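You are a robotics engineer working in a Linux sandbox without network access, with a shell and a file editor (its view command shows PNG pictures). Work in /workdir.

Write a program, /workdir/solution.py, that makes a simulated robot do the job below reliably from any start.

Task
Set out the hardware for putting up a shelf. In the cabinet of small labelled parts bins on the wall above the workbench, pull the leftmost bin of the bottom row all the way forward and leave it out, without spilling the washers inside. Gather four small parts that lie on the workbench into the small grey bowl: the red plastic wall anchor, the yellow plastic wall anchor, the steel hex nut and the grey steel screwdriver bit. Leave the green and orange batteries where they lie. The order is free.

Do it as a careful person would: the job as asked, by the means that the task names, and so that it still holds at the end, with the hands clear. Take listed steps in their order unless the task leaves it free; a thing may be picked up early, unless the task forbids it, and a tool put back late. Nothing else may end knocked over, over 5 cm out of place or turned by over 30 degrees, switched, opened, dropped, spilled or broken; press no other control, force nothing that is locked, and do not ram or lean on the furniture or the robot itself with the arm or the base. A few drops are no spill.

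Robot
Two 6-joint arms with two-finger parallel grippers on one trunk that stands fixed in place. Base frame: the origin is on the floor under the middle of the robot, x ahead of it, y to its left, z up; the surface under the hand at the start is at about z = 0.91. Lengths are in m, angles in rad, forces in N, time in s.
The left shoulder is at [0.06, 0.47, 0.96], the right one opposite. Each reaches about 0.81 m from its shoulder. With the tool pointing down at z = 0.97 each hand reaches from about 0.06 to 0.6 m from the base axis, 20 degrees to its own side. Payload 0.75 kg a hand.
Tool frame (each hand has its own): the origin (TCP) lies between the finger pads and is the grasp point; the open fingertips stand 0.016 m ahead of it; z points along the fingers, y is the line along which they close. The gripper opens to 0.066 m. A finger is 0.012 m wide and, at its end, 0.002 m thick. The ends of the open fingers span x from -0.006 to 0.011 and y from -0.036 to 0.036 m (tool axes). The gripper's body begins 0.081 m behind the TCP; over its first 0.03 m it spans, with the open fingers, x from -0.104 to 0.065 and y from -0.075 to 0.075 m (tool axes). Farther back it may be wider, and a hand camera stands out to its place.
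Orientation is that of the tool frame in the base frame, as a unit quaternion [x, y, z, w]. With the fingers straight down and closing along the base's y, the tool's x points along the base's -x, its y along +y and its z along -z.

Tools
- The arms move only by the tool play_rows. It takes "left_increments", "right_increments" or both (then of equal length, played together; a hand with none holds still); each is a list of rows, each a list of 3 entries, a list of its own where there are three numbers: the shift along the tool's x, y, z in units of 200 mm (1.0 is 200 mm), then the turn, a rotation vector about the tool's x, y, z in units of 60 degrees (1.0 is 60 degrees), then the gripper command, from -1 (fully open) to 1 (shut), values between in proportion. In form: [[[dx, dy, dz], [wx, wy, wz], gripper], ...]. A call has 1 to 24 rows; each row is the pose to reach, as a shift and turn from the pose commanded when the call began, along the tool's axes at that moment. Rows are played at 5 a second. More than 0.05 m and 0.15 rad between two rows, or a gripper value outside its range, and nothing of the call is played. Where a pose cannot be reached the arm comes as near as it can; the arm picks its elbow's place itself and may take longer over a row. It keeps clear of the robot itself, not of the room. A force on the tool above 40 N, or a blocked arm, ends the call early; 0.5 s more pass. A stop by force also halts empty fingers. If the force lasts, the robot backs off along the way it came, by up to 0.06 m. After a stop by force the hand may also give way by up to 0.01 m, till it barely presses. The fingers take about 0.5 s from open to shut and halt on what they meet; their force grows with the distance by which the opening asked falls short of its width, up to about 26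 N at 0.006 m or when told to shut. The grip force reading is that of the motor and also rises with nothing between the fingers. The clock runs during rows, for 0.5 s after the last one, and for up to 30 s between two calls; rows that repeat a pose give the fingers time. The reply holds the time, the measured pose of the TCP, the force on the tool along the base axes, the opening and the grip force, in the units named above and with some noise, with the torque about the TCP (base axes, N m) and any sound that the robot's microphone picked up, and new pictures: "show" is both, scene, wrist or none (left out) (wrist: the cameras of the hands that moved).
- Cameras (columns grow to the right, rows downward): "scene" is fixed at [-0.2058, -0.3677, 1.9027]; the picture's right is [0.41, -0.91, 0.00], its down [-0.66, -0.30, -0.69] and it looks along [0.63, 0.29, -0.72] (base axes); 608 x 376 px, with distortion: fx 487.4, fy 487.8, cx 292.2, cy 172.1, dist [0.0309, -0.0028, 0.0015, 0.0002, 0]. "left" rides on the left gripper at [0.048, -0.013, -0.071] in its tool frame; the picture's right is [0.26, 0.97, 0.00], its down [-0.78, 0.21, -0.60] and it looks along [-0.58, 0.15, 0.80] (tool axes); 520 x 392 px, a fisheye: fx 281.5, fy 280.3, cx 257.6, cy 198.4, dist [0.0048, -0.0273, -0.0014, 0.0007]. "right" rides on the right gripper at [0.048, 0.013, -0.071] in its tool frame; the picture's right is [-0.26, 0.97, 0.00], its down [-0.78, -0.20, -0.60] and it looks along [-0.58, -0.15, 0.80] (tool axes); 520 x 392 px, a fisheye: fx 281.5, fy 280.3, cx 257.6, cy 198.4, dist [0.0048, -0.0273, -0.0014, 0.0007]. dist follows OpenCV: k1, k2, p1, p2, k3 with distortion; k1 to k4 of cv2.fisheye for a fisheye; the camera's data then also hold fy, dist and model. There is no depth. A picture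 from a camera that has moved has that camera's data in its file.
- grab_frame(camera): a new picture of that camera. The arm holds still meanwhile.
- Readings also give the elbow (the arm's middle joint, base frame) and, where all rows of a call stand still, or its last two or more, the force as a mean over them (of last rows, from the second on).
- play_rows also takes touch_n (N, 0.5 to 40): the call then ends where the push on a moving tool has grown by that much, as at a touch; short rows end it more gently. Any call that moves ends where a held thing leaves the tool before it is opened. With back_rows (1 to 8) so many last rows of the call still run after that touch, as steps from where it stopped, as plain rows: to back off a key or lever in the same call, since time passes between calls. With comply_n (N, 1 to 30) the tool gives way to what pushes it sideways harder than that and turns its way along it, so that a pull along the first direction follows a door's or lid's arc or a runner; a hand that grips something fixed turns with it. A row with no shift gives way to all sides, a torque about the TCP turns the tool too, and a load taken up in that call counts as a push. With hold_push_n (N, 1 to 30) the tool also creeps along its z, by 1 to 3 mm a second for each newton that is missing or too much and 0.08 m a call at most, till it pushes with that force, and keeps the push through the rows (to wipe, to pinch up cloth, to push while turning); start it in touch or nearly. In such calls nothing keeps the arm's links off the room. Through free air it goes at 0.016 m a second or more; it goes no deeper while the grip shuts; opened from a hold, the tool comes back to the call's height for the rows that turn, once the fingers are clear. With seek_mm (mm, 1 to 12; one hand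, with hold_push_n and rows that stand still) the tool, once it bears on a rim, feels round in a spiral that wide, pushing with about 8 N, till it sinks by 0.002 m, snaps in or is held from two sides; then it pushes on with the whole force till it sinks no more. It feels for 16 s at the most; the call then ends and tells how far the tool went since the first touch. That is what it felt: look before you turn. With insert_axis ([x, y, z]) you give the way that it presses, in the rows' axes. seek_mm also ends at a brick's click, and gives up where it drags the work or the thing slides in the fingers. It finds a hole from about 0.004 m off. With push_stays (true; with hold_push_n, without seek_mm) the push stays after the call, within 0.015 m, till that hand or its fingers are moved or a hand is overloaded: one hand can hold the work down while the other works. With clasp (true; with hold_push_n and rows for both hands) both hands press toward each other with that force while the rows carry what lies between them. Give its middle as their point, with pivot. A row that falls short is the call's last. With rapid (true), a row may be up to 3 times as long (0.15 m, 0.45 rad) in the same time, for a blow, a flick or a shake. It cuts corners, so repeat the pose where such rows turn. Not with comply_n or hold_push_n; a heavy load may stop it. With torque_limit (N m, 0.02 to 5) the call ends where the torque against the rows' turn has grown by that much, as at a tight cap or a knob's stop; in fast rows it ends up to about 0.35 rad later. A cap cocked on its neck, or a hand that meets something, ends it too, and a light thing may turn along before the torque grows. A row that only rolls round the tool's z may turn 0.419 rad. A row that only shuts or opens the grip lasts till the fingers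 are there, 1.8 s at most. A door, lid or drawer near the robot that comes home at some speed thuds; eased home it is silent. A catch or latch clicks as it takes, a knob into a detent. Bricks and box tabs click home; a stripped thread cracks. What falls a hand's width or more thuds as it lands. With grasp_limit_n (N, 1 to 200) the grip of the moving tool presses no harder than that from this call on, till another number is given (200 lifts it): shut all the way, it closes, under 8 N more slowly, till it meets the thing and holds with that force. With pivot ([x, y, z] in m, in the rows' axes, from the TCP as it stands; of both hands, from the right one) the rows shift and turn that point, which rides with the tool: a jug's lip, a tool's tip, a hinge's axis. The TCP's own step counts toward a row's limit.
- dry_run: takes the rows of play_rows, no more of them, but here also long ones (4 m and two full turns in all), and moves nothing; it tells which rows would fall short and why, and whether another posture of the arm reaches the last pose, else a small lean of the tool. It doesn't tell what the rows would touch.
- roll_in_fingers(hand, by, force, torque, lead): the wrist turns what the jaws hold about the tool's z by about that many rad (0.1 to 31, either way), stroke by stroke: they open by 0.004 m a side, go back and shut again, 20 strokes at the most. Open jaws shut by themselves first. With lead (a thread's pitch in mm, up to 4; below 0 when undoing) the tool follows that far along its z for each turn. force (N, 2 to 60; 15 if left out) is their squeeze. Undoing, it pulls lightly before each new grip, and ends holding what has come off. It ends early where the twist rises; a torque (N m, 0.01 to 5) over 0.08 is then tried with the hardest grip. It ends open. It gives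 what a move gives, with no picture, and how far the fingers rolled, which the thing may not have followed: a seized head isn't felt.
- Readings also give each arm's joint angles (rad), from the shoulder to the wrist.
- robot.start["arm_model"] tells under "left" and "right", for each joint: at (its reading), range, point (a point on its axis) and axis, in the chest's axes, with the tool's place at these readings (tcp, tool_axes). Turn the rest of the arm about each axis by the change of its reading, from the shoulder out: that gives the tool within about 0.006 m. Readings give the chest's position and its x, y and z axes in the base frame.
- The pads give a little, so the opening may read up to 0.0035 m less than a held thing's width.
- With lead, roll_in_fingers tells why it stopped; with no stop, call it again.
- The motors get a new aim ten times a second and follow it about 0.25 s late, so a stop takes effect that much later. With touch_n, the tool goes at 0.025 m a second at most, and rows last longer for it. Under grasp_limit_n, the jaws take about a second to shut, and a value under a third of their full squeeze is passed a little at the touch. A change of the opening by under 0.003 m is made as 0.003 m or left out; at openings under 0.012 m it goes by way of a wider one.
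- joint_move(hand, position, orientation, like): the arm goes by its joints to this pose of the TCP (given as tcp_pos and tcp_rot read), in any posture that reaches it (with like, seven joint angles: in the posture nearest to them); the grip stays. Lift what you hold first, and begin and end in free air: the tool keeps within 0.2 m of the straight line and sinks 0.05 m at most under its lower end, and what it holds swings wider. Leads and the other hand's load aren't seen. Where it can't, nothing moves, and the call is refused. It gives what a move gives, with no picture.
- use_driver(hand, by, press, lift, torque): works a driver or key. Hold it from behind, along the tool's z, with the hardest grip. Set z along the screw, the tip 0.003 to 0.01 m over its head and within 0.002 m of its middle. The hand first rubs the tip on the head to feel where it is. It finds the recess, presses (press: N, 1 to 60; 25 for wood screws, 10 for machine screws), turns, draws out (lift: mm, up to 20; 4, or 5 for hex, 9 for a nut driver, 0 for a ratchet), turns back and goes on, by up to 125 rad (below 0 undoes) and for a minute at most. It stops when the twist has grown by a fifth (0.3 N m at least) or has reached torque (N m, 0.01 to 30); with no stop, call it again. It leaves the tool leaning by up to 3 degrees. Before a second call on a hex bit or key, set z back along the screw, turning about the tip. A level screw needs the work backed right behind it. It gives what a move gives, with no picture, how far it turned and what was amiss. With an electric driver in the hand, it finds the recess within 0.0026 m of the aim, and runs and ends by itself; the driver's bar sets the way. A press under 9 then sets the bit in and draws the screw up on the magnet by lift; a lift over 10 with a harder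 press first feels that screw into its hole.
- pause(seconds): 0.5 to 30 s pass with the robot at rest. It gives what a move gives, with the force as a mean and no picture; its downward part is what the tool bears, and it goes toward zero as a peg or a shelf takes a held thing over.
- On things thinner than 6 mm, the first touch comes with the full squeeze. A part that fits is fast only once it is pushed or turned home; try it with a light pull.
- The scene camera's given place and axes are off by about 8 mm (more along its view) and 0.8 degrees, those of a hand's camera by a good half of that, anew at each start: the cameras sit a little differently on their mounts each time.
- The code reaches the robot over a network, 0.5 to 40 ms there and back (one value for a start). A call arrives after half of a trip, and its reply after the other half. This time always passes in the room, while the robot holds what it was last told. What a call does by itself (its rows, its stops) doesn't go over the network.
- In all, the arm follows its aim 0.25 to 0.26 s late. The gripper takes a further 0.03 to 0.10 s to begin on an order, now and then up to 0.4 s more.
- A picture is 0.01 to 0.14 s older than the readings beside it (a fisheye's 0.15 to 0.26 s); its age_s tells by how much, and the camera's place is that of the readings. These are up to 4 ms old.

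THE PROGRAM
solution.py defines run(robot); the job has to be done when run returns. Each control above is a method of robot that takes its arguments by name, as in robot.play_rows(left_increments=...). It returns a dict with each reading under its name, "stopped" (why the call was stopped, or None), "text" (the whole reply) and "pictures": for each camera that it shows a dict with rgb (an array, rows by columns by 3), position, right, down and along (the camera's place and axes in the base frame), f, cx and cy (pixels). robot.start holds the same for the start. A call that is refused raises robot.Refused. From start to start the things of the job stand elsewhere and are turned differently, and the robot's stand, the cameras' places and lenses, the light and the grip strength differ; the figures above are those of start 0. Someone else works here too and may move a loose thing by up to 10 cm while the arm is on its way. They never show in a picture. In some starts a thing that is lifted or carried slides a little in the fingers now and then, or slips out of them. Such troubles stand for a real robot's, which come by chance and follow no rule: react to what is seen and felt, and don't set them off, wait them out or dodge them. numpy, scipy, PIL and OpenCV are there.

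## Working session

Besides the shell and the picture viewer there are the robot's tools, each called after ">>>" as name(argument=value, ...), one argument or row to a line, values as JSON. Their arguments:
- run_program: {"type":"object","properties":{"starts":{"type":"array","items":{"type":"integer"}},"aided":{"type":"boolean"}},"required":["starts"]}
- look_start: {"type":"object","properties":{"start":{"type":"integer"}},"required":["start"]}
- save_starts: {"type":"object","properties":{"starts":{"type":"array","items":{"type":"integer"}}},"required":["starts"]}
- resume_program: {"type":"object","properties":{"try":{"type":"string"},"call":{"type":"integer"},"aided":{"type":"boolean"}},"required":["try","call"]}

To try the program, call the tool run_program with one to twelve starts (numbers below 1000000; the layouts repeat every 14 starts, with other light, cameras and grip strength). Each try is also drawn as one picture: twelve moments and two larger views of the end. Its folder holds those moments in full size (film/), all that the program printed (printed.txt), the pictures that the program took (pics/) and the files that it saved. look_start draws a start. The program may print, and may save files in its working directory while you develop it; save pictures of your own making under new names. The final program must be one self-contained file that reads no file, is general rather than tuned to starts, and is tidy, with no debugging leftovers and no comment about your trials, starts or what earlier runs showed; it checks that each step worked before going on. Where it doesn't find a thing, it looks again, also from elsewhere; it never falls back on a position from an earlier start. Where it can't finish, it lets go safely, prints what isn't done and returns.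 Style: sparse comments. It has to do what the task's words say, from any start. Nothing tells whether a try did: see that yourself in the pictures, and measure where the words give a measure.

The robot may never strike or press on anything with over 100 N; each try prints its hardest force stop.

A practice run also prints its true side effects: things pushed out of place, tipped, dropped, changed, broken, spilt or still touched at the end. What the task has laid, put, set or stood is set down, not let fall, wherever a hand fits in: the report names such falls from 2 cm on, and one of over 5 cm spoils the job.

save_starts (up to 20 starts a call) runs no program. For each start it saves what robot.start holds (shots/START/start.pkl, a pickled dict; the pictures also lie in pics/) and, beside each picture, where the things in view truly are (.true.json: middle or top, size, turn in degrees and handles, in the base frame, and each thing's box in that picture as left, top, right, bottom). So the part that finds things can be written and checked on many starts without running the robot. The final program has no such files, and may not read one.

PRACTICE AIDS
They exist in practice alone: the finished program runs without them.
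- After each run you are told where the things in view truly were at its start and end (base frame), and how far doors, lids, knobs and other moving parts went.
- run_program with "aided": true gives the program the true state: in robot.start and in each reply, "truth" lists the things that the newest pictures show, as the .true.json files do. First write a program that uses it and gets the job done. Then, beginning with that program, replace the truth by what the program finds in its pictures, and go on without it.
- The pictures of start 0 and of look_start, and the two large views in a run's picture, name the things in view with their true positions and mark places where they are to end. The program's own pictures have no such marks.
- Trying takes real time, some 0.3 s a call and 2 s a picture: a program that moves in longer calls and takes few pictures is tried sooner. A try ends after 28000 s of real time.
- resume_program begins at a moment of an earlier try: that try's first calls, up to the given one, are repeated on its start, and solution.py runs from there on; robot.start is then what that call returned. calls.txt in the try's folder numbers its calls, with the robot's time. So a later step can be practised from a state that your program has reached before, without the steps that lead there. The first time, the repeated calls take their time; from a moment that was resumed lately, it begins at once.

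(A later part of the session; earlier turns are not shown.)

>>> run_program(
  starts=[2015,2016,2017,2018,2019,2020,2021],
  aided=false,
)

```text
start 2015: the program ran to its end; ended at 322 s after 242 calls; force stops 1, the hardest at 40 N; side effects: none; picture: runs/029_start2015/film.png
truly, at the start (base frame, m): grommets drawer middle [0.826, -0.574, 1.146], slid to 0.0 (shut 0.0, open 0.09); wall anchor middle [0.372, -0.007, 0.914], turned -94.0 degrees; small bowl middle [0.376, -0.16, 0.937], turned 167.0 degrees; wall anchor middle [0.353, 0.219, 0.914], turned -55.0 degrees; hex nut middle [0.357, -0.287, 0.914], turned 117.0 degrees; driver bit middle [0.411, -0.269, 0.914], turned 138.0 degrees; dehydrator dial middle [0.528, 0.48, 1.12], turned to 0.0 degrees (shut 0.0, open 120.0); left bracket screw head middle [0.38, -0.75, 0.97], turned to 0.0 degrees (shut 0.0, open 360.0); AA battery middle [0.508, -0.331, 0.917], turned -16.0 degrees; AA battery middle [0.471, -0.28, 0.917], turned -66.0 degrees; top drying tray middle [0.642, 0.58, 1.029], slid to 0.0 (shut 0.0, open 0.2); empty can middle [0.635, -0.52, 0.975], turned -110.0 degrees; AA battery middle [0.519, -0.241, 0.917], turned 147.0 degrees; middle drying tray middle [0.642, 0.58, 0.967], slid to 0.0 (shut 0.0, open 0.2); empty can middle [0.635, -0.61, 0.975], turned 30.0 degrees; food dehydrator middle [0.685, 0.58, 1.01], turned -90.0 degrees
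truly, at the end (base frame, m): grommets drawer middle [0.736, -0.574, 1.146], slid to 0.09 (shut 0.0, open 0.09); wall anchor middle [0.376, -0.161, 0.924], turned 46.0 degrees; small bowl middle [0.376, -0.16, 0.937], turned 167.0 degrees; wall anchor middle [0.366, -0.147, 0.921], turned 131.0 degrees; hex nut middle [0.385, -0.173, 0.921], turned 138.0 degrees; driver bit middle [0.371, -0.158, 0.92], turned 136.0 degrees; dehydrator dial middle [0.528, 0.48, 1.12], turned to 0.0 degrees (shut 0.0, open 120.0); left bracket screw head middle [0.38, -0.75, 0.97], turned to 0.0 degrees (shut 0.0, open 360.0); AA battery middle [0.508, -0.331, 0.917], turned -16.0 degrees; AA battery middle [0.471, -0.28, 0.917], turned -66.0 degrees; top drying tray middle [0.642, 0.58, 1.029], slid to 0.0 (shut 0.0, open 0.2); empty can middle [0.635, -0.52, 0.975], turned -110.0 degrees; middle bracket screw head middle [0.38, -0.81, 0.97], turned to 0.0 degrees (shut 0.0, open 360.0); middle drying tray middle [0.642, 0.58, 0.967], slid to 0.0 (shut 0.0, open 0.2); AA battery middle [0.519, -0.241, 0.917], turned 147.0 degrees; empty can middle [0.635, -0.61, 0.975], turned 30.0 degrees
truly, parts that move: grommets drawer slides from 0 (shut) to 90 (open) mm: 0 at the start, 0 to 90 on the way, 90 at the end; dehydrator dial turns from 0 (shut) to 120 (open) degrees: 0 at the start, 0 to 0 on the way, 0 at the end; left bracket screw head turns from 0 (shut) to 360 (open) degrees: 0 at the start, 0 to 0 on the way, 0 at the end; top drying tray slides from 0 (shut) to 200 (open) mm: 0 at the start, 0 to 0 on the way, 0 at the end; middle drying tray slides from 0 (shut) to 200 (open) mm: 0 at the start, 0 to 0 on the way, 0 at the end; bottom drying tray slides from 0 (shut)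 to 200 (open) mm: 0 at the start, 0 to 0 on the way, 0 at the end; test key slides from 0 (shut) to 2 (open) mm: -0 at the start, -0 to -0 on the way, -0 at the end; workbench top drawer slides from 0 (shut) to 420 (open) mm: 0 at the start, 0 to 0 on the way, 0 at the end
Done: the four parts are in the bowl and the bin is out.

start 2016: the program ran to its end; ended at 271 s after 197 calls; force stops 0; side effects: none; picture: runs/029_start2016/film.png
truly, at the start (base frame, m): grommets drawer middle [0.826, -0.474, 1.146], slid to 0.0 (shut 0.0, open 0.09); wall anchor middle [0.274, 0.031, 0.914], turned 142.0 degrees; small bowl middle [0.381, -0.07, 0.937], turned -175.0 degrees; wall anchor middle [0.291, 0.177, 0.914], turned -153.0 degrees; hex nut middle [0.469, -0.23, 0.914], turned -4.0 degrees; driver bit middle [0.362, -0.185, 0.914], turned -83.0 degrees; dehydrator dial middle [0.528, 0.58, 1.12], turned to 0.0 degrees (shut 0.0, open 120.0); empty can middle [0.635, -0.51, 0.975], turned 30.0 degrees; empty can middle [0.635, -0.42, 0.975], turned -110.0 degrees; top drying tray middle [0.642, 0.68, 1.029], slid to 0.0 (shut 0.0, open 0.2); recycling crate middle [0.68, -0.51, 0.97], turned -90.0 degrees; middle drying tray middle [0.642, 0.68, 0.967], slid to 0.0 (shut 0.0, open 0.2)
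truly, at the end (base frame, m): grommets drawer middle [0.736, -0.474, 1.146], slid to 0.09 (shut 0.0, open 0.09); wall anchor middle [0.366, -0.073, 0.927], turned 152.0 degrees; small bowl middle [0.381, -0.07, 0.937], turned -175.0 degrees; wall anchor middle [0.391, -0.06, 0.925], turned -135.0 degrees; hex nut middle [0.385, -0.079, 0.921], turned -10.0 degrees; driver bit middle [0.372, -0.065, 0.92], turned -39.0 degrees; dehydrator dial middle [0.528, 0.58, 1.12], turned to 0.0 degrees (shut 0.0, open 120.0); left bracket screw head middle [0.38, -0.65, 0.97], turned to 0.0 degrees (shut 0.0, open 360.0); left bracket screw middle [0.38, -0.65, 0.96], slid to 0.0 (shut 0.0, open 0.016); middle bracket screw head middle [0.38, -0.71, 0.97], turned to 0.0 degrees (shut 0.0, open 360.0); middle bracket screw middle [0.38, -0.71, 0.96], slid to 0.0 (shut 0.0, open 0.016); empty can middle [0.635, -0.51, 0.975], turned 30.0 degrees; empty can middle [0.635, -0.42, 0.975], turned -110.0 degrees; AA battery middle [0.471, -0.18, 0.917], turned -66.0 degrees; top drying tray middle [0.642, 0.68, 1.029], slid to 0.0 (shut 0.0, open 0.2); recycling crate middle [0.68, -0.51, 0.97], turned -90.0 degrees
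truly, parts that move: grommets drawer slides from 0 (shut) to 90 (open) mm: 0 at the start, 0 to 90 on the way, 90 at the end; dehydrator dial turns from 0 (shut) to 120 (open) degrees: 0 at the start, 0 to 0 on the way, 0 at the end; top drying tray slides from 0 (shut) to 200 (open) mm: 0 at the start, 0 to 0 on the way, 0 at the end; middle drying tray slides from 0 (shut) to 200 (open) mm: 0 at the start, 0 to 0 on the way, 0 at the end; right bracket screw head turns from 0 (shut) to 360 (open) degrees: 0 at the start, 0 to 0 on the way, 0 at the end; test key slides from 0 (shut) to 2 (open) mm: -0 at the start, -0 to -0 on the way, -0 at the end; middle bracket screw head turns from 0 (shut) to 360 (open) degrees: 0 at the start, 0 to 0 on the way, 0 at the end; workbench top drawer slides from 0 (shut) to 420 (open) mm: 0 at the start, 0 to 0 on the way, 0 at the end
Done: the four parts are in the bowl and the bin is out.

start 2017: the program ran to its end; ended at 276 s after 199 calls; force stops 0; side effects: none; picture: runs/029_start2017/film.png
truly, at the start (base frame, m): grommets drawer middle [0.826, -0.474, 1.146], slid to 0.0 (shut 0.0, open 0.09); wall anchor middle [0.319, 0.082, 0.914], turned -43.0 degrees; small bowl middle [0.312, -0.062, 0.937], turned -173.0 degrees; wall anchor middle [0.344, 0.297, 0.914], turned 47.0 degrees; hex nut middle [0.309, -0.239, 0.914], turned 97.0 degrees; driver bit middle [0.299, -0.3, 0.914], turned 49.0 degrees; dehydrator dial middle [0.528, 0.58, 1.12], turned to 0.0 degrees (shut 0.0, open 120.0); empty can middle [0.635, -0.51, 0.975], turned 30.0 degrees; empty can middle [0.635, -0.42, 0.975], turned -110.0 degrees; AA battery middle [0.508, -0.231, 0.917], turned -16.0 degrees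; AA battery middle [0.471, -0.18, 0.917], turned -66.0 degrees; top drying tray middle [0.642, 0.68, 1.029], slid to 0.0 (shut 0.0, open 0.2); recycling crate middle [0.68, -0.51, 0.97], turned -90.0 degrees; middle drying tray middle [0.642, 0.68, 0.967], slid to 0.0 (shut 0.0, open 0.2)
truly, at the end (base frame, m): grommets drawer middle [0.736, -0.474, 1.146], slid to 0.09 (shut 0.0, open 0.09); wall anchor middle [0.306, -0.064, 0.924], turned 30.0 degrees; small bowl middle [0.312, -0.062, 0.937], turned -173.0 degrees; wall anchor middle [0.318, -0.055, 0.926], turned 0.0 degrees; hex nut middle [0.324, -0.071, 0.921], turned 88.0 degrees; driver bit middle [0.299, -0.053, 0.92], turned 150.0 degrees; dehydrator dial middle [0.528, 0.58, 1.12], turned to 0.0 degrees (shut 0.0, open 120.0); left bracket screw head middle [0.38, -0.65, 0.97], turned to 0.0 degrees (shut 0.0, open 360.0); empty can middle [0.635, -0.51, 0.975], turned 30.0 degrees; empty can middle [0.635, -0.42, 0.975], turned -110.0 degrees; AA battery middle [0.508, -0.231, 0.917], turned -16.0 degrees; top drying tray middle [0.642, 0.68, 1.029], slid to 0.0 (shut 0.0, open 0.2); AA battery middle [0.471, -0.18, 0.917], turned -66.0 degrees; recycling crate middle [0.68, -0.51, 0.97], turned -90.0 degrees; middle drying tray middle [0.642, 0.68, 0.967], slid to 0.0 (shut 0.0, open 0.2); spare drill battery middle [0.495, 0.13, 0.934], turned -85.0 degrees
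truly, parts that move: grommets drawer slides from 0 (shut) to 90 (open) mm: 0 at the start, 0 to 90 on the way, 90 at the end; dehydrator dial turns from 0 (shut) to 120 (open) degrees: 0 at the start, 0 to 0 on the way, 0 at the end; top drying tray slides from 0 (shut) to 200 (open) mm: 0 at the start, 0 to 0 on the way, 0 at the end; middle drying tray slides from 0 (shut) to 200 (open) mm: 0 at the start, 0 to 0 on the way, 0 at the end; left bracket screw head turns from 0 (shut) to 360 (open) degrees: 0 at the start, 0 to 0 on the way, 0 at the end; middle bracket screw head turns from 0 (shut) to 360 (open) degrees: 0 at the start, 0 to 0 on the way, 0 at the end; test key slides from 0 (shut) to 2 (open) mm: -0 at the start, -0 to -0 on the way, -0 at the end; workbench top drawer slides from 0 (shut) to 420 (open) mm: 0 at the start, 0 to 0 on the way, 0 at the end
Done: the four parts are in the bowl and the bin is out.

start 2018: the program ran to its end; ended at 271 s after 200 calls; force stops 0; side effects: none; picture: runs/029_start2018/film.png
truly, at the start (base frame, m): grommets drawer middle [0.826, -0.474, 1.146], slid to 0.0 (shut 0.0, open 0.09); wall anchor middle [0.274, 0.105, 0.914], turned 176.0 degrees; small bowl middle [0.369, -0.036, 0.937], turned -48.0 degrees; wall anchor middle [0.428, 0.236, 0.914], turned 12.0 degrees; hex nut middle [0.272, -0.419, 0.914], turned 149.0 degrees; driver bit middle [0.275, -0.317, 0.914], turned -9.0 degrees; dehydrator dial middle [0.528, 0.58, 1.12], turned to 0.0 degrees (shut 0.0, open 120.0); empty can middle [0.635, -0.51, 0.975], turned 30.0 degrees; empty can middle [0.635, -0.42, 0.975], turned -110.0 degrees; AA battery middle [0.508, -0.231, 0.917], turned -16.0 degrees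; AA battery middle [0.471, -0.18, 0.917], turned -66.0 degrees; top drying tray middle [0.642, 0.68, 1.029], slid to 0.0 (shut 0.0, open 0.2); recycling crate middle [0.68, -0.51, 0.97], turned -90.0 degrees; middle drying tray middle [0.642, 0.68, 0.967], slid to 0.0 (shut 0.0, open 0.2)
truly, at the end (base frame, m): grommets drawer middle [0.736, -0.474, 1.146], slid to 0.09 (shut 0.0, open 0.09); wall anchor middle [0.361, -0.033, 0.927], turned -153.0 degrees; small bowl middle [0.369, -0.036, 0.937], turned -48.0 degrees; wall anchor middle [0.378, -0.028, 0.928], turned 27.0 degrees; hex nut middle [0.38, -0.048, 0.921], turned -157.0 degrees; driver bit middle [0.359, -0.031, 0.92], turned -36.0 degrees; dehydrator dial middle [0.528, 0.58, 1.12], turned to 0.0 degrees (shut 0.0, open 120.0); left bracket screw head middle [0.38, -0.65, 0.97], turned to 0.0 degrees (shut 0.0, open 360.0); middle bracket screw head middle [0.38, -0.71, 0.97], turned to 0.0 degrees (shut 0.0, open 360.0); empty can middle [0.635, -0.51, 0.975], turned 30.0 degrees; empty can middle [0.635, -0.42, 0.975], turned -110.0 degrees; AA battery middle [0.508, -0.231, 0.917], turned -16.0 degrees; top drying tray middle [0.642, 0.68, 1.029], slid to 0.0 (shut 0.0, open 0.2); AA battery middle [0.471, -0.18, 0.917], turned -66.0 degrees; recycling crate middle [0.68, -0.51, 0.97], turned -90.0 degrees; middle drying tray middle [0.642, 0.68, 0.967], slid to 0.0 (shut 0.0, open 0.2)
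truly, parts that move: grommets drawer slides from 0 (shut) to 90 (open) mm: 0 at the start, 0 to 90 on the way, 90 at the end; dehydrator dial turns from 0 (shut) to 120 (open) degrees: 0 at the start, 0 to 0 on the way, 0 at the end; top drying tray slides from 0 (shut) to 200 (open) mm: 0 at the start, 0 to 0 on the way, 0 at the end; middle drying tray slides from 0 (shut) to 200 (open) mm: 0 at the start, 0 to 0 on the way, 0 at the end; left bracket screw head turns from 0 (shut) to 360 (open) degrees: 0 at the start, 0 to 0 on the way, 0 at the end; middle bracket screw head turns from 0 (shut) to 360 (open) degrees: 0 at the start, 0 to 0 on the way, 0 at the end; test key slides from 0 (shut) to 2 (open) mm: -0 at the start, -0 to -0 on the way, -0 at the end; workbench top drawer slides from 0 (shut) to 420 (open) mm: 0 at the start, 0 to 0 on the way, 0 at the end
Done: the four parts are in the bowl and the bin is out.

start 2019: the program ran to its end; ended at 287 s after 211 calls; force stops 0; side effects: none; picture: runs/029_start2019/film.png
truly, at the start (base frame, m): grommets drawer middle [0.826, -0.424, 1.146], slid to 0.0 (shut 0.0, open 0.09); wall anchor middle [0.465, 0.106, 0.914], turned 135.0 degrees; small bowl middle [0.396, -0.022, 0.937], turned -1.0 degrees; wall anchor middle [0.445, 0.338, 0.914], turned 23.0 degrees; hex nut middle [0.379, -0.237, 0.914], turned 32.0 degrees; driver bit middle [0.274, -0.028, 0.914], turned 159.0 degrees; dehydrator dial middle [0.528, 0.63, 1.12], turned to 0.0 degrees (shut 0.0, open 120.0); empty can middle [0.635, -0.46, 0.975], turned 30.0 degrees; empty can middle [0.635, -0.37, 0.975], turned -110.0 degrees; spare drill battery middle [0.495, 0.18, 0.934], turned -85.0 degrees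; AA battery middle [0.508, -0.181, 0.917], turned -16.0 degrees; recycling crate middle [0.68, -0.46, 0.97], turned -90.0 degrees; top drying tray middle [0.642, 0.73, 1.029], slid to 0.0 (shut 0.0, open 0.2); AA battery middle [0.471, -0.13, 0.917], turned -66.0 degrees
truly, at the end (base frame, m): grommets drawer middle [0.736, -0.424, 1.146], slid to 0.09 (shut 0.0, open 0.09); wall anchor middle [0.379, -0.022, 0.925], turned -144.0 degrees; small bowl middle [0.396, -0.022, 0.937], turned -1.0 degrees; wall anchor middle [0.397, -0.018, 0.928], turned 29.0 degrees; hex nut middle [0.404, -0.037, 0.921], turned -15.0 degrees; driver bit middle [0.392, -0.019, 0.92], turned 140.0 degrees; left bracket screw middle [0.38, -0.6, 0.96], slid to 0.0 (shut 0.0, open 0.016); dehydrator dial middle [0.528, 0.63, 1.12], turned to 0.0 degrees (shut 0.0, open 120.0); middle bracket screw middle [0.38, -0.66, 0.96], slid to 0.0 (shut 0.0, open 0.016); empty can middle [0.635, -0.46, 0.975], turned 30.0 degrees; empty can middle [0.635, -0.37, 0.975], turned -110.0 degrees; flat washer middle [0.709, -0.424, 1.134], turned -180.0 degrees; spare drill battery middle [0.495, 0.18, 0.934], turned -85.0 degrees; AA battery middle [0.508, -0.181, 0.917], turned -16.0 degrees; recycling crate middle [0.68, -0.46, 0.97], turned -90.0 degrees; top drying tray middle [0.642, 0.73, 1.029], slid to 0.0 (shut 0.0, open 0.2)
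truly, parts that move: grommets drawer slides from 0 (shut) to 90 (open) mm: 0 at the start, 0 to 90 on the way, 90 at the end; dehydrator dial turns from 0 (shut) to 120 (open) degrees: 0 at the start, 0 to 0 on the way, 0 at the end; top drying tray slides from 0 (shut) to 200 (open) mm: 0 at the start, 0 to 0 on the way, 0 at the end; paint cupboard drawer slides from 0 (shut) to 420 (open) mm: 0 at the start, 0 to 0 on the way, 0 at the end; test key slides from 0 (shut) to 2 (open) mm: -0 at the start, -0 to -0 on the way, -0 at the end; left bracket screw slides from 0 (shut) to 16 (open) mm: 0 at the start, 0 to 0 on the way, 0 at the end; workbench top drawer slides from 0 (shut) to 420 (open) mm: 0 at the start, 0 to 0 on the way, 0 at the end; middle bracket screw slides from 0 (shut) to 16 (open) mm: 0 at the start, 0 to 0 on the way, 0 at the end
Done: the four parts are in the bowl and the bin is out.

start 2020: the program ran to its end; ended at 277 s after 197 calls; force stops 0; side effects: none; picture: runs/029_start2020/film.png
truly, at the start (base frame, m): grommets drawer middle [0.826, -0.474, 1.146], slid to 0.0 (shut 0.0, open 0.09); wall anchor middle [0.364, 0.077, 0.914], turned 175.0 degrees; small bowl middle [0.328, -0.04, 0.937], turned 24.0 degrees; wall anchor middle [0.357, 0.291, 0.914], turned -152.0 degrees; hex nut middle [0.391, -0.207, 0.914], turned -82.0 degrees; driver bit middle [0.342, -0.345, 0.914], turned -149.0 degrees; dehydrator dial middle [0.528, 0.58, 1.12], turned to 0.0 degrees (shut 0.0, open 120.0); left bracket screw head middle [0.38, -0.65, 0.97], turned to 0.0 degrees (shut 0.0, open 360.0); middle bracket screw head middle [0.38, -0.71, 0.97], turned to 0.0 degrees (shut 0.0, open 360.0); right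 bracket screw head middle [0.38, -0.77, 0.954], turned to 0.0 degrees (shut 0.0, open 360.0); empty can middle [0.635, -0.51, 0.975], turned 30.0 degrees; empty can middle [0.635, -0.42, 0.975], turned -110.0 degrees; AA battery middle [0.508, -0.231, 0.917], turned -16.0 degrees; AA battery middle [0.471, -0.18, 0.917], turned -66.0 degrees; top drying tray middle [0.642, 0.68, 1.029], slid to 0.0 (shut 0.0, open 0.2); recycling crate middle [0.68, -0.51, 0.97], turned -90.0 degrees
truly, at the end (base frame, m): grommets drawer middle [0.736, -0.474, 1.146], slid to 0.09 (shut 0.0, open 0.09); wall anchor middle [0.324, -0.045, 0.928], turned -160.0 degrees; small bowl middle [0.328, -0.04, 0.937], turned 24.0 degrees; wall anchor middle [0.337, -0.03, 0.928], turned -154.0 degrees; hex nut middle [0.336, -0.047, 0.921], turned -92.0 degrees; driver bit middle [0.323, -0.038, 0.92], turned -30.0 degrees; dehydrator dial middle [0.528, 0.58, 1.12], turned to 0.0 degrees (shut 0.0, open 120.0); left bracket screw head middle [0.38, -0.65, 0.97], turned to 0.0 degrees (shut 0.0, open 360.0); middle bracket screw head middle [0.38, -0.71, 0.97], turned to 0.0 degrees (shut 0.0, open 360.0); right bracket screw head middle [0.38, -0.77, 0.954], turned to 0.0 degrees (shut 0.0, open 360.0); empty can middle [0.635, -0.51, 0.975], turned 30.0 degrees; empty can middle [0.635, -0.42, 0.975], turned -110.0 degrees; AA battery middle [0.508, -0.231, 0.917], turned -16.0 degrees; AA battery middle [0.471, -0.18, 0.917], turned -66.0 degrees; top drying tray middle [0.642, 0.68, 1.029], slid to 0.0 (shut 0.0, open 0.2); recycling crate middle [0.68, -0.51, 0.97], turned -90.0 degrees
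truly, parts that move: grommets drawer slides from 0 (shut) to 90 (open) mm: 0 at the start, 0 to 90 on the way, 90 at the end; dehydrator dial turns from 0 (shut) to 120 (open) degrees: 0 at the start, 0 to 0 on the way, 0 at the end; left bracket screw head turns from 0 (shut) to 360 (open) degrees: 0 at the start, 0 to 0 on the way, 0 at the end; middle bracket screw head turns from 0 (shut) to 360 (open) degrees: 0 at the start, 0 to 0 on the way, 0 at the end; right bracket screw head turns from 0 (shut) to 360 (open) degrees: 0 at the start, 0 to 0 on the way, 0 at the end; top drying tray slides from 0 (shut) to 200 (open) mm: 0 at the start, 0 to 0 on the way, 0 at the end; left bracket screw slides from 0 (shut) to 16 (open) mm: 0 at the start, 0 to 0 on the way, 0 at the end; test key slides from 0 (shut) to 2 (open) mm: -0 at the start, -0 to -0 on the way, -0 at the end
Done: the four parts are in the bowl and the bin is out.

start 2021: the program ran to its end; ended at 276 s after 204 calls; force stops 0; side effects: none; picture: runs/029_start2021/film.png
truly, at the start (base frame, m): grommets drawer middle [0.826, -0.474, 1.146], slid to 0.0 (shut 0.0, open 0.09); wall anchor middle [0.278, 0.089, 0.914], turned -80.0 degrees; small bowl middle [0.36, -0.029, 0.937], turned 77.0 degrees; wall anchor middle [0.399, 0.227, 0.914], turned -8.0 degrees; hex nut middle [0.377, -0.24, 0.914], turned 119.0 degrees; driver bit middle [0.306, -0.235, 0.914], turned -103.0 degrees; dehydrator dial middle [0.528, 0.58, 1.12], turned to 0.0 degrees (shut 0.0, open 120.0); left bracket screw head middle [0.38, -0.65, 0.97], turned to 0.0 degrees (shut 0.0, open 360.0); middle bracket screw head middle [0.38, -0.71, 0.97], turned to 0.0 degrees (shut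 0.0, open 360.0); empty can middle [0.635, -0.51, 0.975], turned 30.0 degrees; empty can middle [0.635, -0.42, 0.975], turned -110.0 degrees; AA battery middle [0.508, -0.231, 0.917], turned -16.0 degrees; AA battery middle [0.471, -0.18, 0.917], turned -66.0 degrees; top drying tray middle [0.642, 0.68, 1.029], slid to 0.0 (shut 0.0, open 0.2); recycling crate middle [0.68, -0.51, 0.97], turned -90.0 degrees; middle drying tray middle [0.642, 0.68, 0.967], slid to 0.0 (shut 0.0, open 0.2)
truly, at the end (base frame, m): grommets drawer middle [0.736, -0.474, 1.146], slid to 0.09 (shut 0.0, open 0.09); wall anchor middle [0.357, -0.028, 0.928], turned -148.0 degrees; small bowl middle [0.36, -0.029, 0.937], turned 77.0 degrees; wall anchor middle [0.372, -0.021, 0.924], turned 52.0 degrees; hex nut middle [0.365, -0.038, 0.921], turned 147.0 degrees; driver bit middle [0.35, -0.028, 0.92], turned -34.0 degrees; dehydrator dial middle [0.528, 0.58, 1.12], turned to 0.0 degrees (shut 0.0, open 120.0); left bracket screw head middle [0.38, -0.65, 0.97], turned to 0.0 degrees (shut 0.0, open 360.0); left bracket screw middle [0.38, -0.65, 0.96], slid to 0.0 (shut 0.0, open 0.016); middle bracket screw head middle [0.38, -0.71, 0.97], turned to 0.0 degrees (shut 0.0, open 360.0); right bracket screw head middle [0.38, -0.77, 0.954], turned to 0.0 degrees (shut 0.0, open 360.0); empty can middle [0.635, -0.51, 0.975], turned 30.0 degrees; empty can middle [0.635, -0.42, 0.975], turned -110.0 degrees; AA battery middle [0.508, -0.231, 0.917], turned -16.0 degrees; top drying tray middle [0.642, 0.68, 1.029], slid to 0.0 (shut 0.0, open 0.2); AA battery middle [0.471, -0.18, 0.917], turned -66.0 degrees
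truly, parts that move: grommets drawer slides from 0 (shut) to 90 (open) mm: 0 at the start, 0 to 90 on the way, 90 at the end; dehydrator dial turns from 0 (shut) to 120 (open) degrees: 0 at the start, 0 to 0 on the way, 0 at the end; left bracket screw head turns from 0 (shut) to 360 (open) degrees: 0 at the start, 0 to 0 on the way, 0 at the end; middle bracket screw head turns from 0 (shut) to 360 (open) degrees: 0 at the start, 0 to 0 on the way, 0 at the end; top drying tray slides from 0 (shut) to 200 (open) mm: 0 at the start, 0 to 0 on the way, 0 at the end; middle drying tray slides from 0 (shut) to 200 (open) mm: 0 at the start, 0 to 0 on the way, 0 at the end; right bracket screw head turns from 0 (shut) to 360 (open) degrees: 0 at the start, 0 to 0 on the way, 0 at the end; test key slides from 0 (shut) to 2 (open) mm: -0 at the start, -0 to -0 on the way, -0 at the end
Done: the four parts are in the bowl and the bin is out.
```

```bash
cd /workdir && for d in runs/029_start20*; do echo "== $d"; cat $d/printed.txt; done; ls runs/029_start2015 runs/029_start2015/pics | head -120; cat runs/029_start2015/calls.txt | cut -c1-220
```

```text
== runs/029_start2015
Done: the four parts are in the bowl and the bin is out.
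== runs/029_start2016
Done: the four parts are in the bowl and the bin is out.
== runs/029_start2017
Done: the four parts are in the bowl and the bin is out.
== runs/029_start2018
Done: the four parts are in the bowl and the bin is out.
== runs/029_start2019
Done: the four parts are in the bowl and the bin is out.
== runs/029_start2020
Done: the four parts are in the bowl and the bin is out.
== runs/029_start2021
Done: the four parts are in the bowl and the bin is out.
runs/029_start2015:
calls.txt
film
film.png
pics
printed.txt
solution.py

runs/029_start2015/pics:
000_left.json
000_left.png
000_right.json
000_right.png
000_scene.json
000_scene.png
002_right.json
002_right.png
004_right.json
004_right.png
006_right.json
006_right.png
009_right.json
009_right.png
013_left.json
013_left.png
015_left.json
015_left.png
018_left.json
018_left.png
020_left.json
020_left.png
025_right.json
025_right.png
028_right.json
028_right.png
030_right.json
030_right.png
041_right.json
041_right.png
046_right.json
046_right.png
048_right.json
048_right.png
064_right.json
064_right.png
067_right.json
067_right.png
070_right.json
070_right.png
080_right.json
080_right.png
085_right.json
085_right.png
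087_right.json
087_right.png
100_right.json
100_right.png
104_right.json
104_right.png
107_right.json
107_right.png
118_right.json
118_right.png
123_right.json
123_right.png
125_right.json
125_right.png
141_left.json
141_left.png
143_left.json
143_left.png
147_left.json
147_left.png
149_left.json
149_left.png
158_left.json
158_left.png
180_right.json
180_right.png
183_right.json
183_right.png
185_right.json
185_right.png
198_right.json
198_right.png
203_right.json
203_right.png
205_right.json
205_right.png
220_right.json
220_right.png
222_right.json
222_right.png
224_right.json
224_right.png
226_right.json
226_right.png
230_left.json
230_left.png
232_left.json
232_left.png
234_left.json
234_left.png
236_left.json
236_left.png
240_right.json
240_right.png
242_right.json
242_right.png
244_right.json
244_right.png
246_right.json
246_right.png
1 1.4 s play_rows
2 1.6 s grab_frame
3 3.4 s play_rows
4 3.6 s grab_frame
5 5.0 s play_rows
6 5.2 s grab_frame
7 6.6 s play_rows
8 6.9 s grab_frame
9 10.6 s play_rows
10 12.1 s play_rows
11 12.3 s grab_frame
12 14.1 s play_rows
13 14.3 s grab_frame
14 15.7 s play_rows
15 15.9 s grab_frame
16 17.3 s play_rows
17 17.6 s grab_frame
18 21.3 s play_rows
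19 39.8 s play_rows
20 40.1 s grab_frame
21 41.7 s play_rows
22 43.2 s play_rows
23 43.5 s grab_frame
24 44.8 s play_rows
25 45.1 s grab_frame
26 46.7 s play_rows
27 47.6 s play_rows
28 48.3 s play_rows
29 49.2 s play_rows
30 50.0 s play_rows
31 50.7 s play_rows
32 51.4 s play_rows
33 52.1 s play_rows
34 52.4 s grab_frame
35 53.8 s play_rows
36 55.9 s play_rows
37 57.8 s play_rows
38 58.1 s grab_frame
39 59.7 s play_rows
40 60.0 s grab_frame
41 61.8 s play_rows
42 63.1 s play_rows
43 63.8 s play_rows
44 64.5 s play_rows
45 65.2 s play_rows
46 66.0 s play_rows
47 66.9 s play_rows
48 67.6 s play_rows
49 68.3 s play_rows
50 69.6 s play_rows
51 71.8 s play_rows
52 73.6 s play_rows
53 73.8 s grab_frame
54 76.4 s play_rows
55 77.8 s play_rows
56 78.0 s grab_frame
57 79.6 s play_rows
58 79.9 s grab_frame
59 81.5 s play_rows
60 82.5 s play_rows
61 83.2 s play_rows
62 83.9 s play_rows
63 84.6 s play_rows
64 85.3 s play_rows
65 86.1 s play_rows
66 86.8 s play_rows
67 87.0 s grab_frame
68 88.7 s play_rows
69 90.8 s play_rows
70 92.7 s play_rows
71 93.0 s grab_frame
72 94.4 s play_rows
73 94.7 s grab_frame
74 96.5 s play_rows
75 98.0 s play_rows
76 98.7 s play_rows
77 99.4 s play_rows
78 100.2 s play_rows
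79 100.9 s play_rows
80 101.6 s play_rows
81 102.9 s play_rows
82 105.0 s play_rows
83 106.9 s play_rows
84 107.1 s grab_frame
85 110.4 s play_rows
86 111.5 s play_rows
87 111.8 s grab_frame
88 114.2 s play_rows
89 114.4 s grab_frame
90 116.2 s play_rows
91 117.1 s play_rows
92 117.8 s play_rows
93 118.5 s play_rows
94 119.3 s play_rows
95 120.0 s play_rows
96 120.7 s play_rows
97 121.4 s play_rows
98 122.2 s play_rows
99 122.4 s grab_frame
100 124.0 s play_rows
101 126.5 s play_rows
102 129.1 s play_rows
103 129.3 s grab_frame
104 130.8 s play_rows
105 131.0 s grab_frame
106 132.4 s play_rows
107 134.0 s play_rows
108 134.7 s play_rows
109 135.4 s play_rows
110 136.1 s play_rows
111 136.9 s play_rows
112 137.6 s play_rows
113 138.3 s play_rows
114 139.6 s play_rows
115 141.5 s play_rows
116 143.1 s play_rows
117 146.4 s play_rows
118 151.0 s play_rows
119 151.3 s grab_frame
120 153.5 s play_rows
121 153.8 s grab_frame
122 158.1 s play_rows
123 159.2 s play_rows
124 159.4 s grab_frame
125 161.0 s play_rows
126 161.3 s grab_frame
127 163.1 s play_rows
128 164.0 s play_rows
129 164.7 s play_rows
130 165.4 s play_rows
131 166.2 s play_rows
132 166.9 s play_rows
133 167.6 s play_rows
134 167.9 s grab_frame
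135 169.4 s play_rows
136 171.6 s play_rows
137 174.5 s play_rows
138 176.7 s play_rows
139 178.2 s play_rows
140 179.0 s play_rows
141 179.7 s play_rows
142 180.4 s play_rows
143 181.1 s play_rows
144 181.8 s play_rows
145 182.6 s play_rows
146 183.3 s play_rows
147 184.0 s play_rows
148 185.3 s play_rows
149 187.4 s play_rows
150 189.0 s play_rows
151 193.1 s play_rows
152 197.6 s play_rows
153 197.9 s grab_frame
154 202.4 s play_rows
155 203.7 s play_rows
156 204.0 s grab_frame
157 205.9 s play_rows
158 206.2 s grab_frame
159 207.8 s play_rows
160 208.7 s play_rows
161 209.4 s play_rows
162 210.2 s play_rows
163 210.9 s play_rows
164 211.6 s play_rows
165 212.3 s play_rows
166 213.1 s play_rows
167 213.8 s play_rows
168 214.5 s play_rows
169 215.2 s play_rows
170 215.5 s grab_frame
171 217.1 s play_rows
172 219.2 s play_rows
173 223.3 s play_rows
174 223.6 s grab_frame
175 225.1 s play_rows
176 225.3 s grab_frame
177 226.7 s play_rows
178 228.3 s play_rows
179 229.1 s play_rows
180 229.8 s play_rows
181 230.5 s play_rows
182 231.2 s play_rows
183 232.0 s play_rows
184 232.7 s play_rows
185 234.0 s play_rows
186 235.9 s play_rows
187 237.5 s play_rows
188 240.8 s play_rows
189 242.1 s play_rows
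190 242.4 s grab_frame
191 244.1 s play_rows
192 244.4 s grab_frame
193 245.7 s play_rows
194 246.0 s grab_frame
195 247.3 s play_rows
196 247.6 s grab_frame
197 251.3 s play_rows
198 252.7 s play_rows
199 252.9 s grab_frame
200 254.8 s play_rows
201 255.0 s grab_frame
202 256.4 s play_rows
203 256.6 s grab_frame
204 258.1 s play_rows
205 258.4 s grab_frame
206 262.1 s play_rows
207 281.3 s play_rows
208 281.5 s grab_frame
209 284.0 s play_rows
210 284.2 s grab_frame
211 286.8 s play_rows
212 287.1 s grab_frame
213 289.0 s play_rows
214 289.2 s grab_frame
215 291.6 s play_rows
216 292.7 s play_rows
217 293.6 s play_rows
218 294.5 s play_rows
219 295.8 s play_rows
220 296.9 s play_rows
221 297.7 s play_rows
222 298.4 s play_rows
223 299.7 s play_rows
224 301.0 s play_rows
225 302.4 s play_rows
226 303.7 s play_rows
227 305.0 s play_rows
228 306.3 s play_rows
229 307.0 s play_rows
230 307.8 s play_rows
231 308.5 s play_rows
232 309.2 s play_rows
233 309.9 s play_rows
234 310.6 s play_rows
235 311.4 s play_rows
236 312.1 s play_rows
237 312.8 s play_rows
238 313.8 s play_rows
239 315.1 s play_rows
240 316.9 s play_rows
241 318.8 s play_rows
242 322.3 s play_rows
```

View /workdir/runs/029_start2015/film.png

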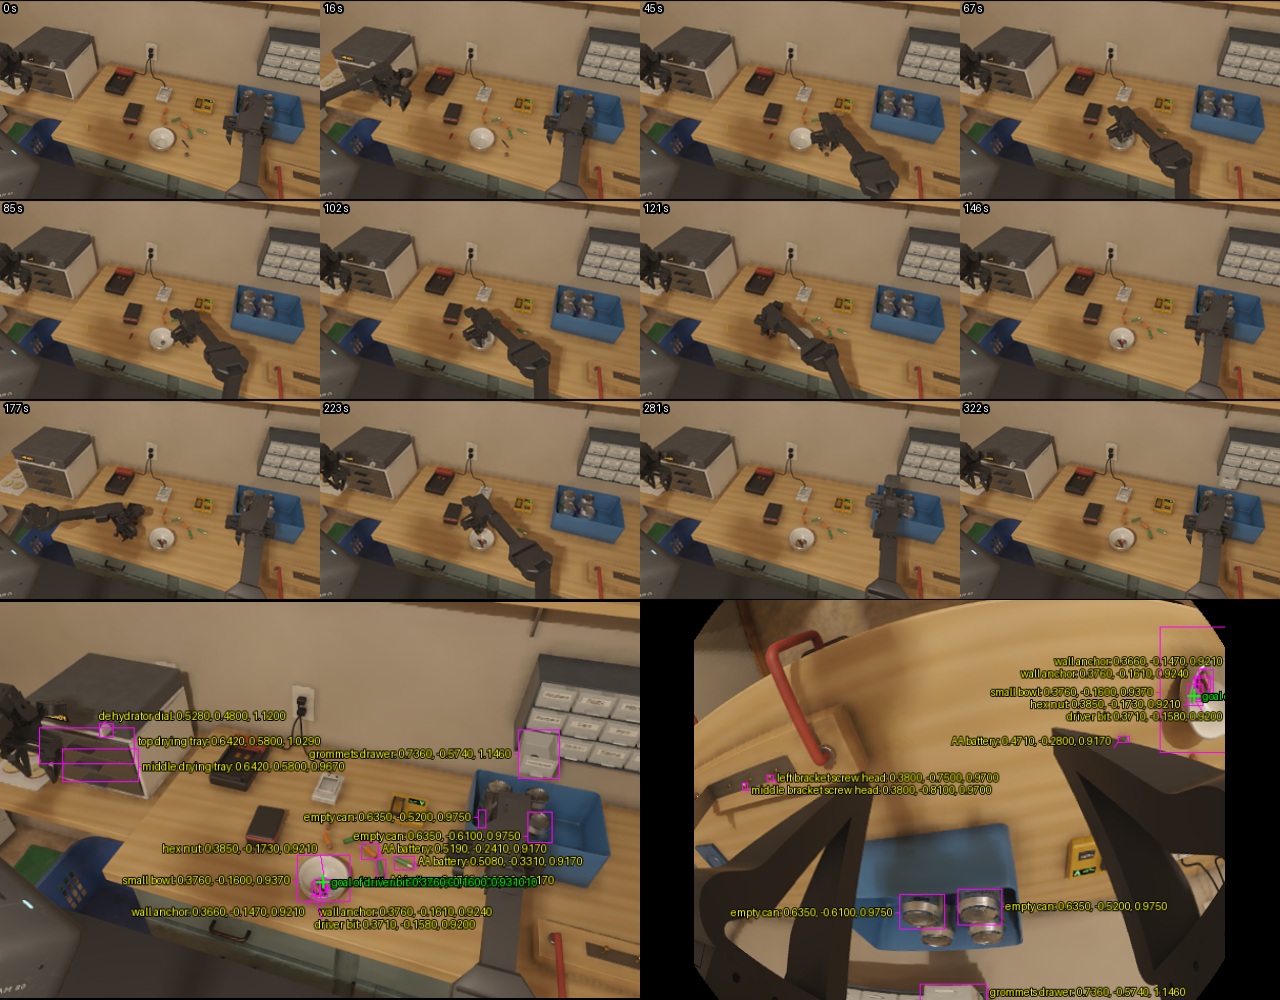

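```bash
cd /workdir && cat build.sh showlog.py summ.py && ls dev && sed -n 1,260p dev/main.py
```

```text
#!/bin/sh
if [ "$1" = clean ]; then cp dev/main.py solution.py; else cat dev/main.py dev/debug.py $1 > solution.py; fi
python3 -m pyflakes dev/main.py 2>/dev/null; python3 -m py_compile solution.py
import pickle,sys,cv2,numpy as np,glob
run=glob.glob(f'runs/{sys.argv[1]}*')[0]
L=pickle.load(open(run+'/log.pkl','rb'))
if len(sys.argv)==2:
    print([(i,l['tag']) for i,l in enumerate(L)]); sys.exit()
cols,sc=int(sys.argv[2]),float(sys.argv[3])
ims=[]
for i in map(int,sys.argv[4:]):
    im=cv2.resize(L[i]['pic']['rgb'][:,:,::-1].copy(),None,fx=sc,fy=sc,interpolation=cv2.INTER_CUBIC if sc>1 else cv2.INTER_AREA)
    cv2.putText(im,f"{i} {L[i]['tag']}",(40,16),0,0.5,(0,255,255),1); ims.append(im)
H=max(i.shape[0] for i in ims);W=max(i.shape[1] for i in ims)
M=np.zeros((H*((len(ims)+cols-1)//cols),W*cols,3),np.uint8)
for k,i in enumerate(ims): M[k//cols*H:k//cols*H+i.shape[0],k%cols*W:k%cols*W+i.shape[1]]=i
cv2.imwrite('v/a.png',M)
import sys, re, glob
for d in sorted(sum([glob.glob(f'runs/{a}*') for a in sys.argv[1:]], [])):
    try: L = open(d + '/log.txt').read().split('\n')
    except FileNotFoundError: continue
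    print('==', d[5:]); name = ''; out = ''; last = None; worst = 0
    for l in L:
        m = re.match(r'\s+find_parts (\w+ \w+) (\S+) \[\s*(\S+)\s+(\S+)\s*\]', l)
        if m: name = m[1].split()[0][:3]; last = m; continue
        if 'PRINT' in l and 'Done: the four' not in l: out += '\n   ' + l[:110] + '\n'
        m = re.match(r'(\d+) (\w) (\S+) t(\d+) \[(.*?)\] e \[(.*?)\] L .*? lean (\d+) d(\d+) F \[(.*?)\] (\S+)(.*)', l)
        if not m: continue
        p = [float(x) for x in m[5].split()]; e = [float(x) for x in m[6].split()]
        if m[11].strip(): out += f'\n   {m[1]} {m[3]} {p} {m[11][:110]}\n'
        if m[3] == 'grip<pick' and float(m[10]) != 0 and float(m[10]) < 0.0225 or m[3] == 'grip<pick' and float(m[10]) == 0:
            out += f' | {m[1]} {m[2]} {name} {last[2]} z{p[2]:.0f} L{m[7]} d{m[8]} op{1000*float(m[10]):.1f}'
        if m[3] == 'grip<put_in_bowl': out += f' put z{p[2]:.0f} L{m[7]}'
        if m[3] == 'grip<set_down': out += f' SET {p}'
        if m[3] == 'grip<take_tab': out += f' | tab {p} L{m[7]} op{1000*float(m[10]):.1f}'; x0 = p[0]
        if m[3] == 'draw' or m[3].startswith('draw'): dr = f' drawn {x0 - p[0]:.1f} F{m[9].split()[0]}'
        if m[3] == 'grip<let_go' and 'dr' in dir(): out += dr; del dr
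    print(out)
data.py
debug.py
e1.py
e2.py
e3.py
e4.py
faults.py
faults2.py
faults3.py
geo.py
kin.py
lib0.py
lib1.py
main.py
main_v1.py
main_v2.py
main_v3.py
main_v4.py
main_v5.py
resume.py
see.py
x1.py
x2.py
"""Gather four small parts into the grey bowl and pull out the lower left bin of the wall cabinet."""
import copy
import time
from collections import namedtuple

import cv2
import numpy as np
from scipy.optimize import least_squares
from scipy.spatial.transform import Rotation as Rot

# least: score that counts as seen; held: range of the opening on it; beside: its place off the bowl's middle.
Kind = namedtuple("Kind", "length width tint least held beside hexagon", defaults=[False])
Sighting = namedtuple("Sighting", "score xy yaw")
Rim = namedtuple("Rim", "score xy radius")

BENCH = 0.91
HOVER, CARRY = 1.05, 1.015
UP = np.array([0.0, 0.0, 1.0])

# Tints are log(R/G) and log(G/B), less those of the wood.
GREY, RED, YELLOW = (-0.14, -0.24), (0.55, -0.25), (-0.08, 0.45)
PARTS = {
    "hex nut": Kind(0.020, 0.020, GREY, 0.6, (0.005, 0.024), -0.008, hexagon=True),
    "screwdriver bit": Kind(0.050, 0.007, GREY, 0.6, (0.003, 0.010), 0.009),
    "red anchor": Kind(0.035, 0.009, RED, 0.45, (0.003, 0.012), -0.007),
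    "yellow anchor": Kind(0.035, 0.009, YELLOW, 0.55, (0.003, 0.012), 0.007),
}
BOWL_RADIUS, BOWL_HEIGHT, BOWL_FLOOR = 0.06, 0.053, 0.007

# The cabinet, from the lower left corner of its bins' fronts.
BIN_WIDTH, BIN_HEIGHT, COLUMN_PITCH, ROW_PITCH, ROWS, COLUMNS = 0.072, 0.0505, 0.078, 0.0625, 3, 5
TAB_ROOT, TAB_SIZE = np.array([0.0, -BIN_WIDTH / 2, 0.0125]), np.array([0.0167, 0.0272, 0.0027])
BIN_TRAVEL = 0.09

OPEN, TOOL_LENGTH, LINK, WRIST_REACH = 0.066, 0.2, 0.303, 0.58
LEANS = np.radians(np.arange(60))
# How far waist, shoulder (per metre of reach) and elbow trail their command.
PLAY = np.array([0.002, 0.044, 0.007])
# A finger in tool axes: x, y outward from its pad, z.
FINGERTIP = np.array([0.004, 0.0, 0.016])
TIP_NEAR, TIP_FAR = (0.0087, 0.0, 0.016), (-0.0007, -0.0005, 0.016)
KNEE, SPINE = (0.0186, 0.0238, -0.0353), (-0.029, 0.0079, -0.05)
FINGER = [TIP_NEAR, TIP_FAR, KNEE, SPINE, (0.0185, 0.006, -0.037), (0.025, 0.027, -0.042),
          (0.025, 0.027, -0.058), (0.019, 0.006, -0.07), (-0.04, 0.009, -0.07), (-0.04, 0.027, -0.07)]


class StepFailed(Exception):
    pass


def wrap(angle, period=2 * np.pi):
    return (angle + period / 2) % period - period / 2


def heading(yaw):
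    return np.array([np.cos(yaw), np.sin(yaw)])


def pointing_down(yaw, lean=(0, 0)):
    """Tool axes with the hand camera's back to yaw and the fingers swung towards lean (rad)."""
    swing = Rot.from_rotvec([lean[1], -lean[0], 0]) * Rot.from_rotvec(yaw * UP)
    return swing.as_matrix() @ np.diag([-1.0, 1.0, -1.0])


def backed(point, rotation, height):
    """The point, drawn back along the tool's axis till it is so much higher."""
    return point + height * rotation[:, 2] / rotation[2, 2]


def finger_points(points, side, opening):
    return np.array(points) * [1, side, 1] + [0, side * opening / 2, 0]


def along_edges(edges, count=12):
    edges, t = np.array(edges, float), np.linspace(0.08, 0.92, count)[:, None, None]
    points = (edges[:, 0] * (1 - t) + edges[:, 1] * t).reshape(-1, edges.shape[2])
    return points, np.tile(edges[:, 1] - edges[:, 0], (count, 1))


def ramp(x, low, high):
    return np.clip((x - low) / (high - low), 0, 1).astype(np.float32)


def blur(image, sigma):
    return cv2.GaussianBlur(image, (0, 0), sigma)


def offsets(half, pitch):
    n = round(half / pitch)
    return np.stack(np.mgrid[-n:n + 1, -n:n + 1], -1) * pitch


def mean_over(image, region):
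    return cv2.filter2D(image, -1, np.float32(region / region.sum()), borderType=cv2.BORDER_CONSTANT)


class View:
    """A hand camera's picture, with the tool's pose and the pixels that show the room."""

    def __init__(self, picture, position, rotation, opening):
        self.rgb = picture["rgb"].astype(np.float32)
        self.light = blur(np.log(self.rgb[..., 0] + 10), 0.7)
        self.origin = np.array(picture["position"], float)
        self.axes = Rot.from_matrix(np.transpose([picture[k] for k in ("right", "down", "along")])).as_matrix()
        self.focal = np.array([picture["f"], picture["fy"]])
        self.centre = np.array([picture["cx"], picture["cy"]])
        self.dist = np.r_[picture["dist"][::-1], 1]
        self.position, self.rotation, self.opening = position, rotation, opening
        self.seen = cv2.erode(np.uint8(self.rgb.max(2) > 3), np.ones((7, 7), np.uint8))

    def project(self, points):
        q = (points - self.origin) @ self.axes
        r = np.hypot(q[..., 0], q[..., 1]) + 1e-12
        angle = np.arctan2(r, q[..., 2])
        radius = np.where(angle < 1.25, angle * np.polyval(self.dist, angle ** 2), 5.0)
        return q[..., :2] * (radius / r)[..., None] * self.focal + self.centre

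    def sample(self, points):
        uv = np.float32(self.project(points))
        return cv2.remap(self.rgb, uv, None, cv2.INTER_LINEAR), cv2.remap(self.seen, uv, None, cv2.INTER_NEAREST) > 0

    def from_tool(self, points):
        return points @ self.rotation.T + self.position

    def mount(self, shift):
        """Move the camera to its true place on the hand and mask the fingers."""
        self.origin += self.rotation @ shift
        for side in (-1, 1):
            corners = self.from_tool(finger_points(FINGER, side, self.opening))
            uv = self.project(np.linspace(corners[:, None], corners[None], 8).reshape(-1, 3))
            hull = cv2.convexHull(np.int32(uv[np.abs(uv - self.centre).max(1) < 400]))
            cv2.fillPoly(self.seen, [hull], 0)
            cv2.polylines(self.seen, [hull], True, 0, 7)
        return self


def normals(view, points, directions):
    normal = (view.project(points + 0.01 * directions) - view.project(points)) @ [[0, -1], [1, 0]]
    return normal / (np.linalg.norm(normal, axis=1, keepdims=True) + 1e-12)


def fit_edges(view, light, edges, place, start, reaches):
    """Parameters of place() that lay the edges on the picture, bright side to their left.

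    Also gives the share of each edge that matches and that is in view."""
    points, directions = along_edges(edges)
    x = np.array(start, float)
    for reach in reaches:
        placed = place(x, points)
        uv, normal = view.project(placed), normals(view, placed, place(x, points + directions) - placed)
        steps = np.arange(-reach - 1, reach + 1.1, 0.5)
        probes = np.float32(uv[:, None] + steps[:, None] * normal[:, None])
        profile = cv2.remap(light, probes, None, cv2.INTER_LINEAR)
        clear = cv2.remap(view.seen, probes, None, cv2.INTER_NEAREST).all(1)
        rise = profile[:, 4:] - profile[:, :-4]
        good = clear & (rise.max(1) > 0.15)
        weight = np.maximum(rise - 0.7 * rise.max(1, keepdims=True), 0) + 1e-9
        found = uv + normal * (weight @ steps[2:-2] / weight.sum(1))[:, None]

        def misses(x):
            return np.r_[good * np.sum((view.project(place(x, points)) - found) * normal, 1), 20 * (x - start)]

        x = least_squares(misses, x, loss="cauchy", x_scale=0.001).x
    hit = good & (np.abs(misses(x)[:len(points)]) < 1.2)
    return x, hit.reshape(-1, len(edges)).mean(0), clear.reshape(-1, len(edges)).mean(0)


def camera_shift(views):
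    """Where the camera sits against its given place, from the outline of the open fingers."""
    view, light = views[0], np.max([v.light for v in views], axis=0)
    edges = [finger_points(edge[::-side], side, view.opening) for side in (-1, 1)
             for edge in ((KNEE, TIP_NEAR), (TIP_NEAR, TIP_FAR), (TIP_FAR, SPINE))]

    def place(shift, points):
        return view.from_tool(points - shift)

    points, directions = along_edges(edges)
    normal = normals(view, place(0, points), directions @ view.rotation.T)
    shifts = np.mgrid[-9:10, -9:10, -9:10].reshape(3, -1).T * 0.0018
    uv, soft = view.project(place(shifts[:, None], points)), blur(light, 3)
    outer, inner = (cv2.remap(soft, np.float32(uv + k * normal), None, cv2.INTER_LINEAR,
                              borderMode=cv2.BORDER_REPLICATE) for k in (4, -4))
    start = shifts[(outer - inner).mean(1).argmax()]
    return fit_edges(view, light, edges, place, start, (6, 4, 2))[0]


class Plan:
    """A view redrawn on a level plane, with each cell's tint against the wood of the bench."""

    def __init__(self, view, centre, half, pitch, height=0.004):
        self.pitch, self.eye = pitch, view.origin - (BENCH + height) * UP
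        self.xy = offsets(half, pitch) + centre[:2]
        rgb, seen = view.sample(np.dstack([self.xy, np.full(self.xy.shape[:2], BENCH + height)]))
        self.seen = np.float32(seen)
        rgb = blur(rgb, 0.8) + 1
        log = np.log(rgb)
        # Bright pixels are paler than the surface they show.
        tint = log[..., :2] - log[..., 1:] + 0.31 * np.maximum(log[..., :1] - np.log(105), 0)
        wood = np.array([0.41, 0.62])
        for spread in (0.2, 0.1):
            like = seen & (np.linalg.norm(tint - wood, axis=2) < spread)
            if like.any():
                wood = np.median(tint[like], axis=0)
        self.tint = np.float32(tint - wood)
        self.light = log[..., 2] - (np.median(log[like, 2]) if like.any() else 4.0)
        self.strength = np.linalg.norm(self.tint, axis=2) + 1e-6
        self.taken = ramp(self.strength, 0.1, 0.24) * self.seen
        self.free = self.seen - self.taken + 0.4 * (1 - self.seen)
        # Gloss washes a yellow tint out, but not its hue.
        red, green, blue = np.moveaxis(rgb, 2, 0)
        hue = (green - blue) / np.maximum(red - blue, 1)
        hue -= np.median(hue[like]) if like.any() else 0.6
        self.yellow = ramp(hue, 0.055, 0.105) * (hue < 0.3) * ramp(1 - blue / red, 0.3, 0.4) * self.seen

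    def project(self, points):
        return (points - self.xy[0, 0])[..., ::-1] / self.pitch

    def without(self, rim):
        """A copy with bare wood in the bowl's place, so that a part stands out right beside it."""
        plan = copy.deepcopy(self)
        for share in np.linspace(0, 1, 8):
            scale = self.eye[2] / (self.eye[2] - share * BOWL_HEIGHT + 0.004)
            radius = rim.radius * (0.4 + 0.6 * share ** 0.6) + 0.0025
            hidden = self.distance(self.eye[:2] + scale * (rim.xy - self.eye[:2])) < scale * radius
            plan.tint[hidden], plan.yellow[hidden], plan.free[hidden], plan.seen[hidden] = 0, 0, 1, 1
        return plan

    def likeness(self, tint):
        along = self.tint @ tint / np.linalg.norm(tint)
        return ramp(along / np.linalg.norm(tint), 0.25, 0.9) * ramp(along / self.strength, 0.7, 0.9) * self.seen

    def distance(self, xy):
        return np.linalg.norm(self.xy - xy, axis=2)

    def peaks(self, score, least, apart):
        score, found = score.copy(), []
        while score.max() > least:
            found.append(np.unravel_index(score.argmax(), score.shape))
            score[self.distance(self.xy[found[-1]]) < apart] = 0
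        return found


def beyond(cells, kind, yaw):
    """How far cells lie beyond the ends and beyond the sides of a part."""
    return (np.abs(cells @ heading(yaw)) - kind.length / 2,
            np.abs(cells @ heading(yaw + np.pi / 2)) - kind.width / 2)


def find_parts(plan, name, least, alone=1.6):
    """Places where the part's colour fills its outline with bare wood around, best first."""
    kind = PARTS[name]
    own = np.maximum(plan.likeness(kind.tint), plan.yellow * (kind.tint == YELLOW))
    if own.sum() * plan.pitch ** 2 < 0.3 * kind.length * kind.width:
        return []
    colour = own + 0.4 * (1 - plan.seen)
    cells = offsets(kind.length / 2 + 0.01, plan.pitch)
    yaws = np.arange(18) * np.pi / 18
    if kind.hexagon:
        r = np.linalg.norm(cells, axis=2)
        around = (r > 0.014) & (r < 0.019)
```

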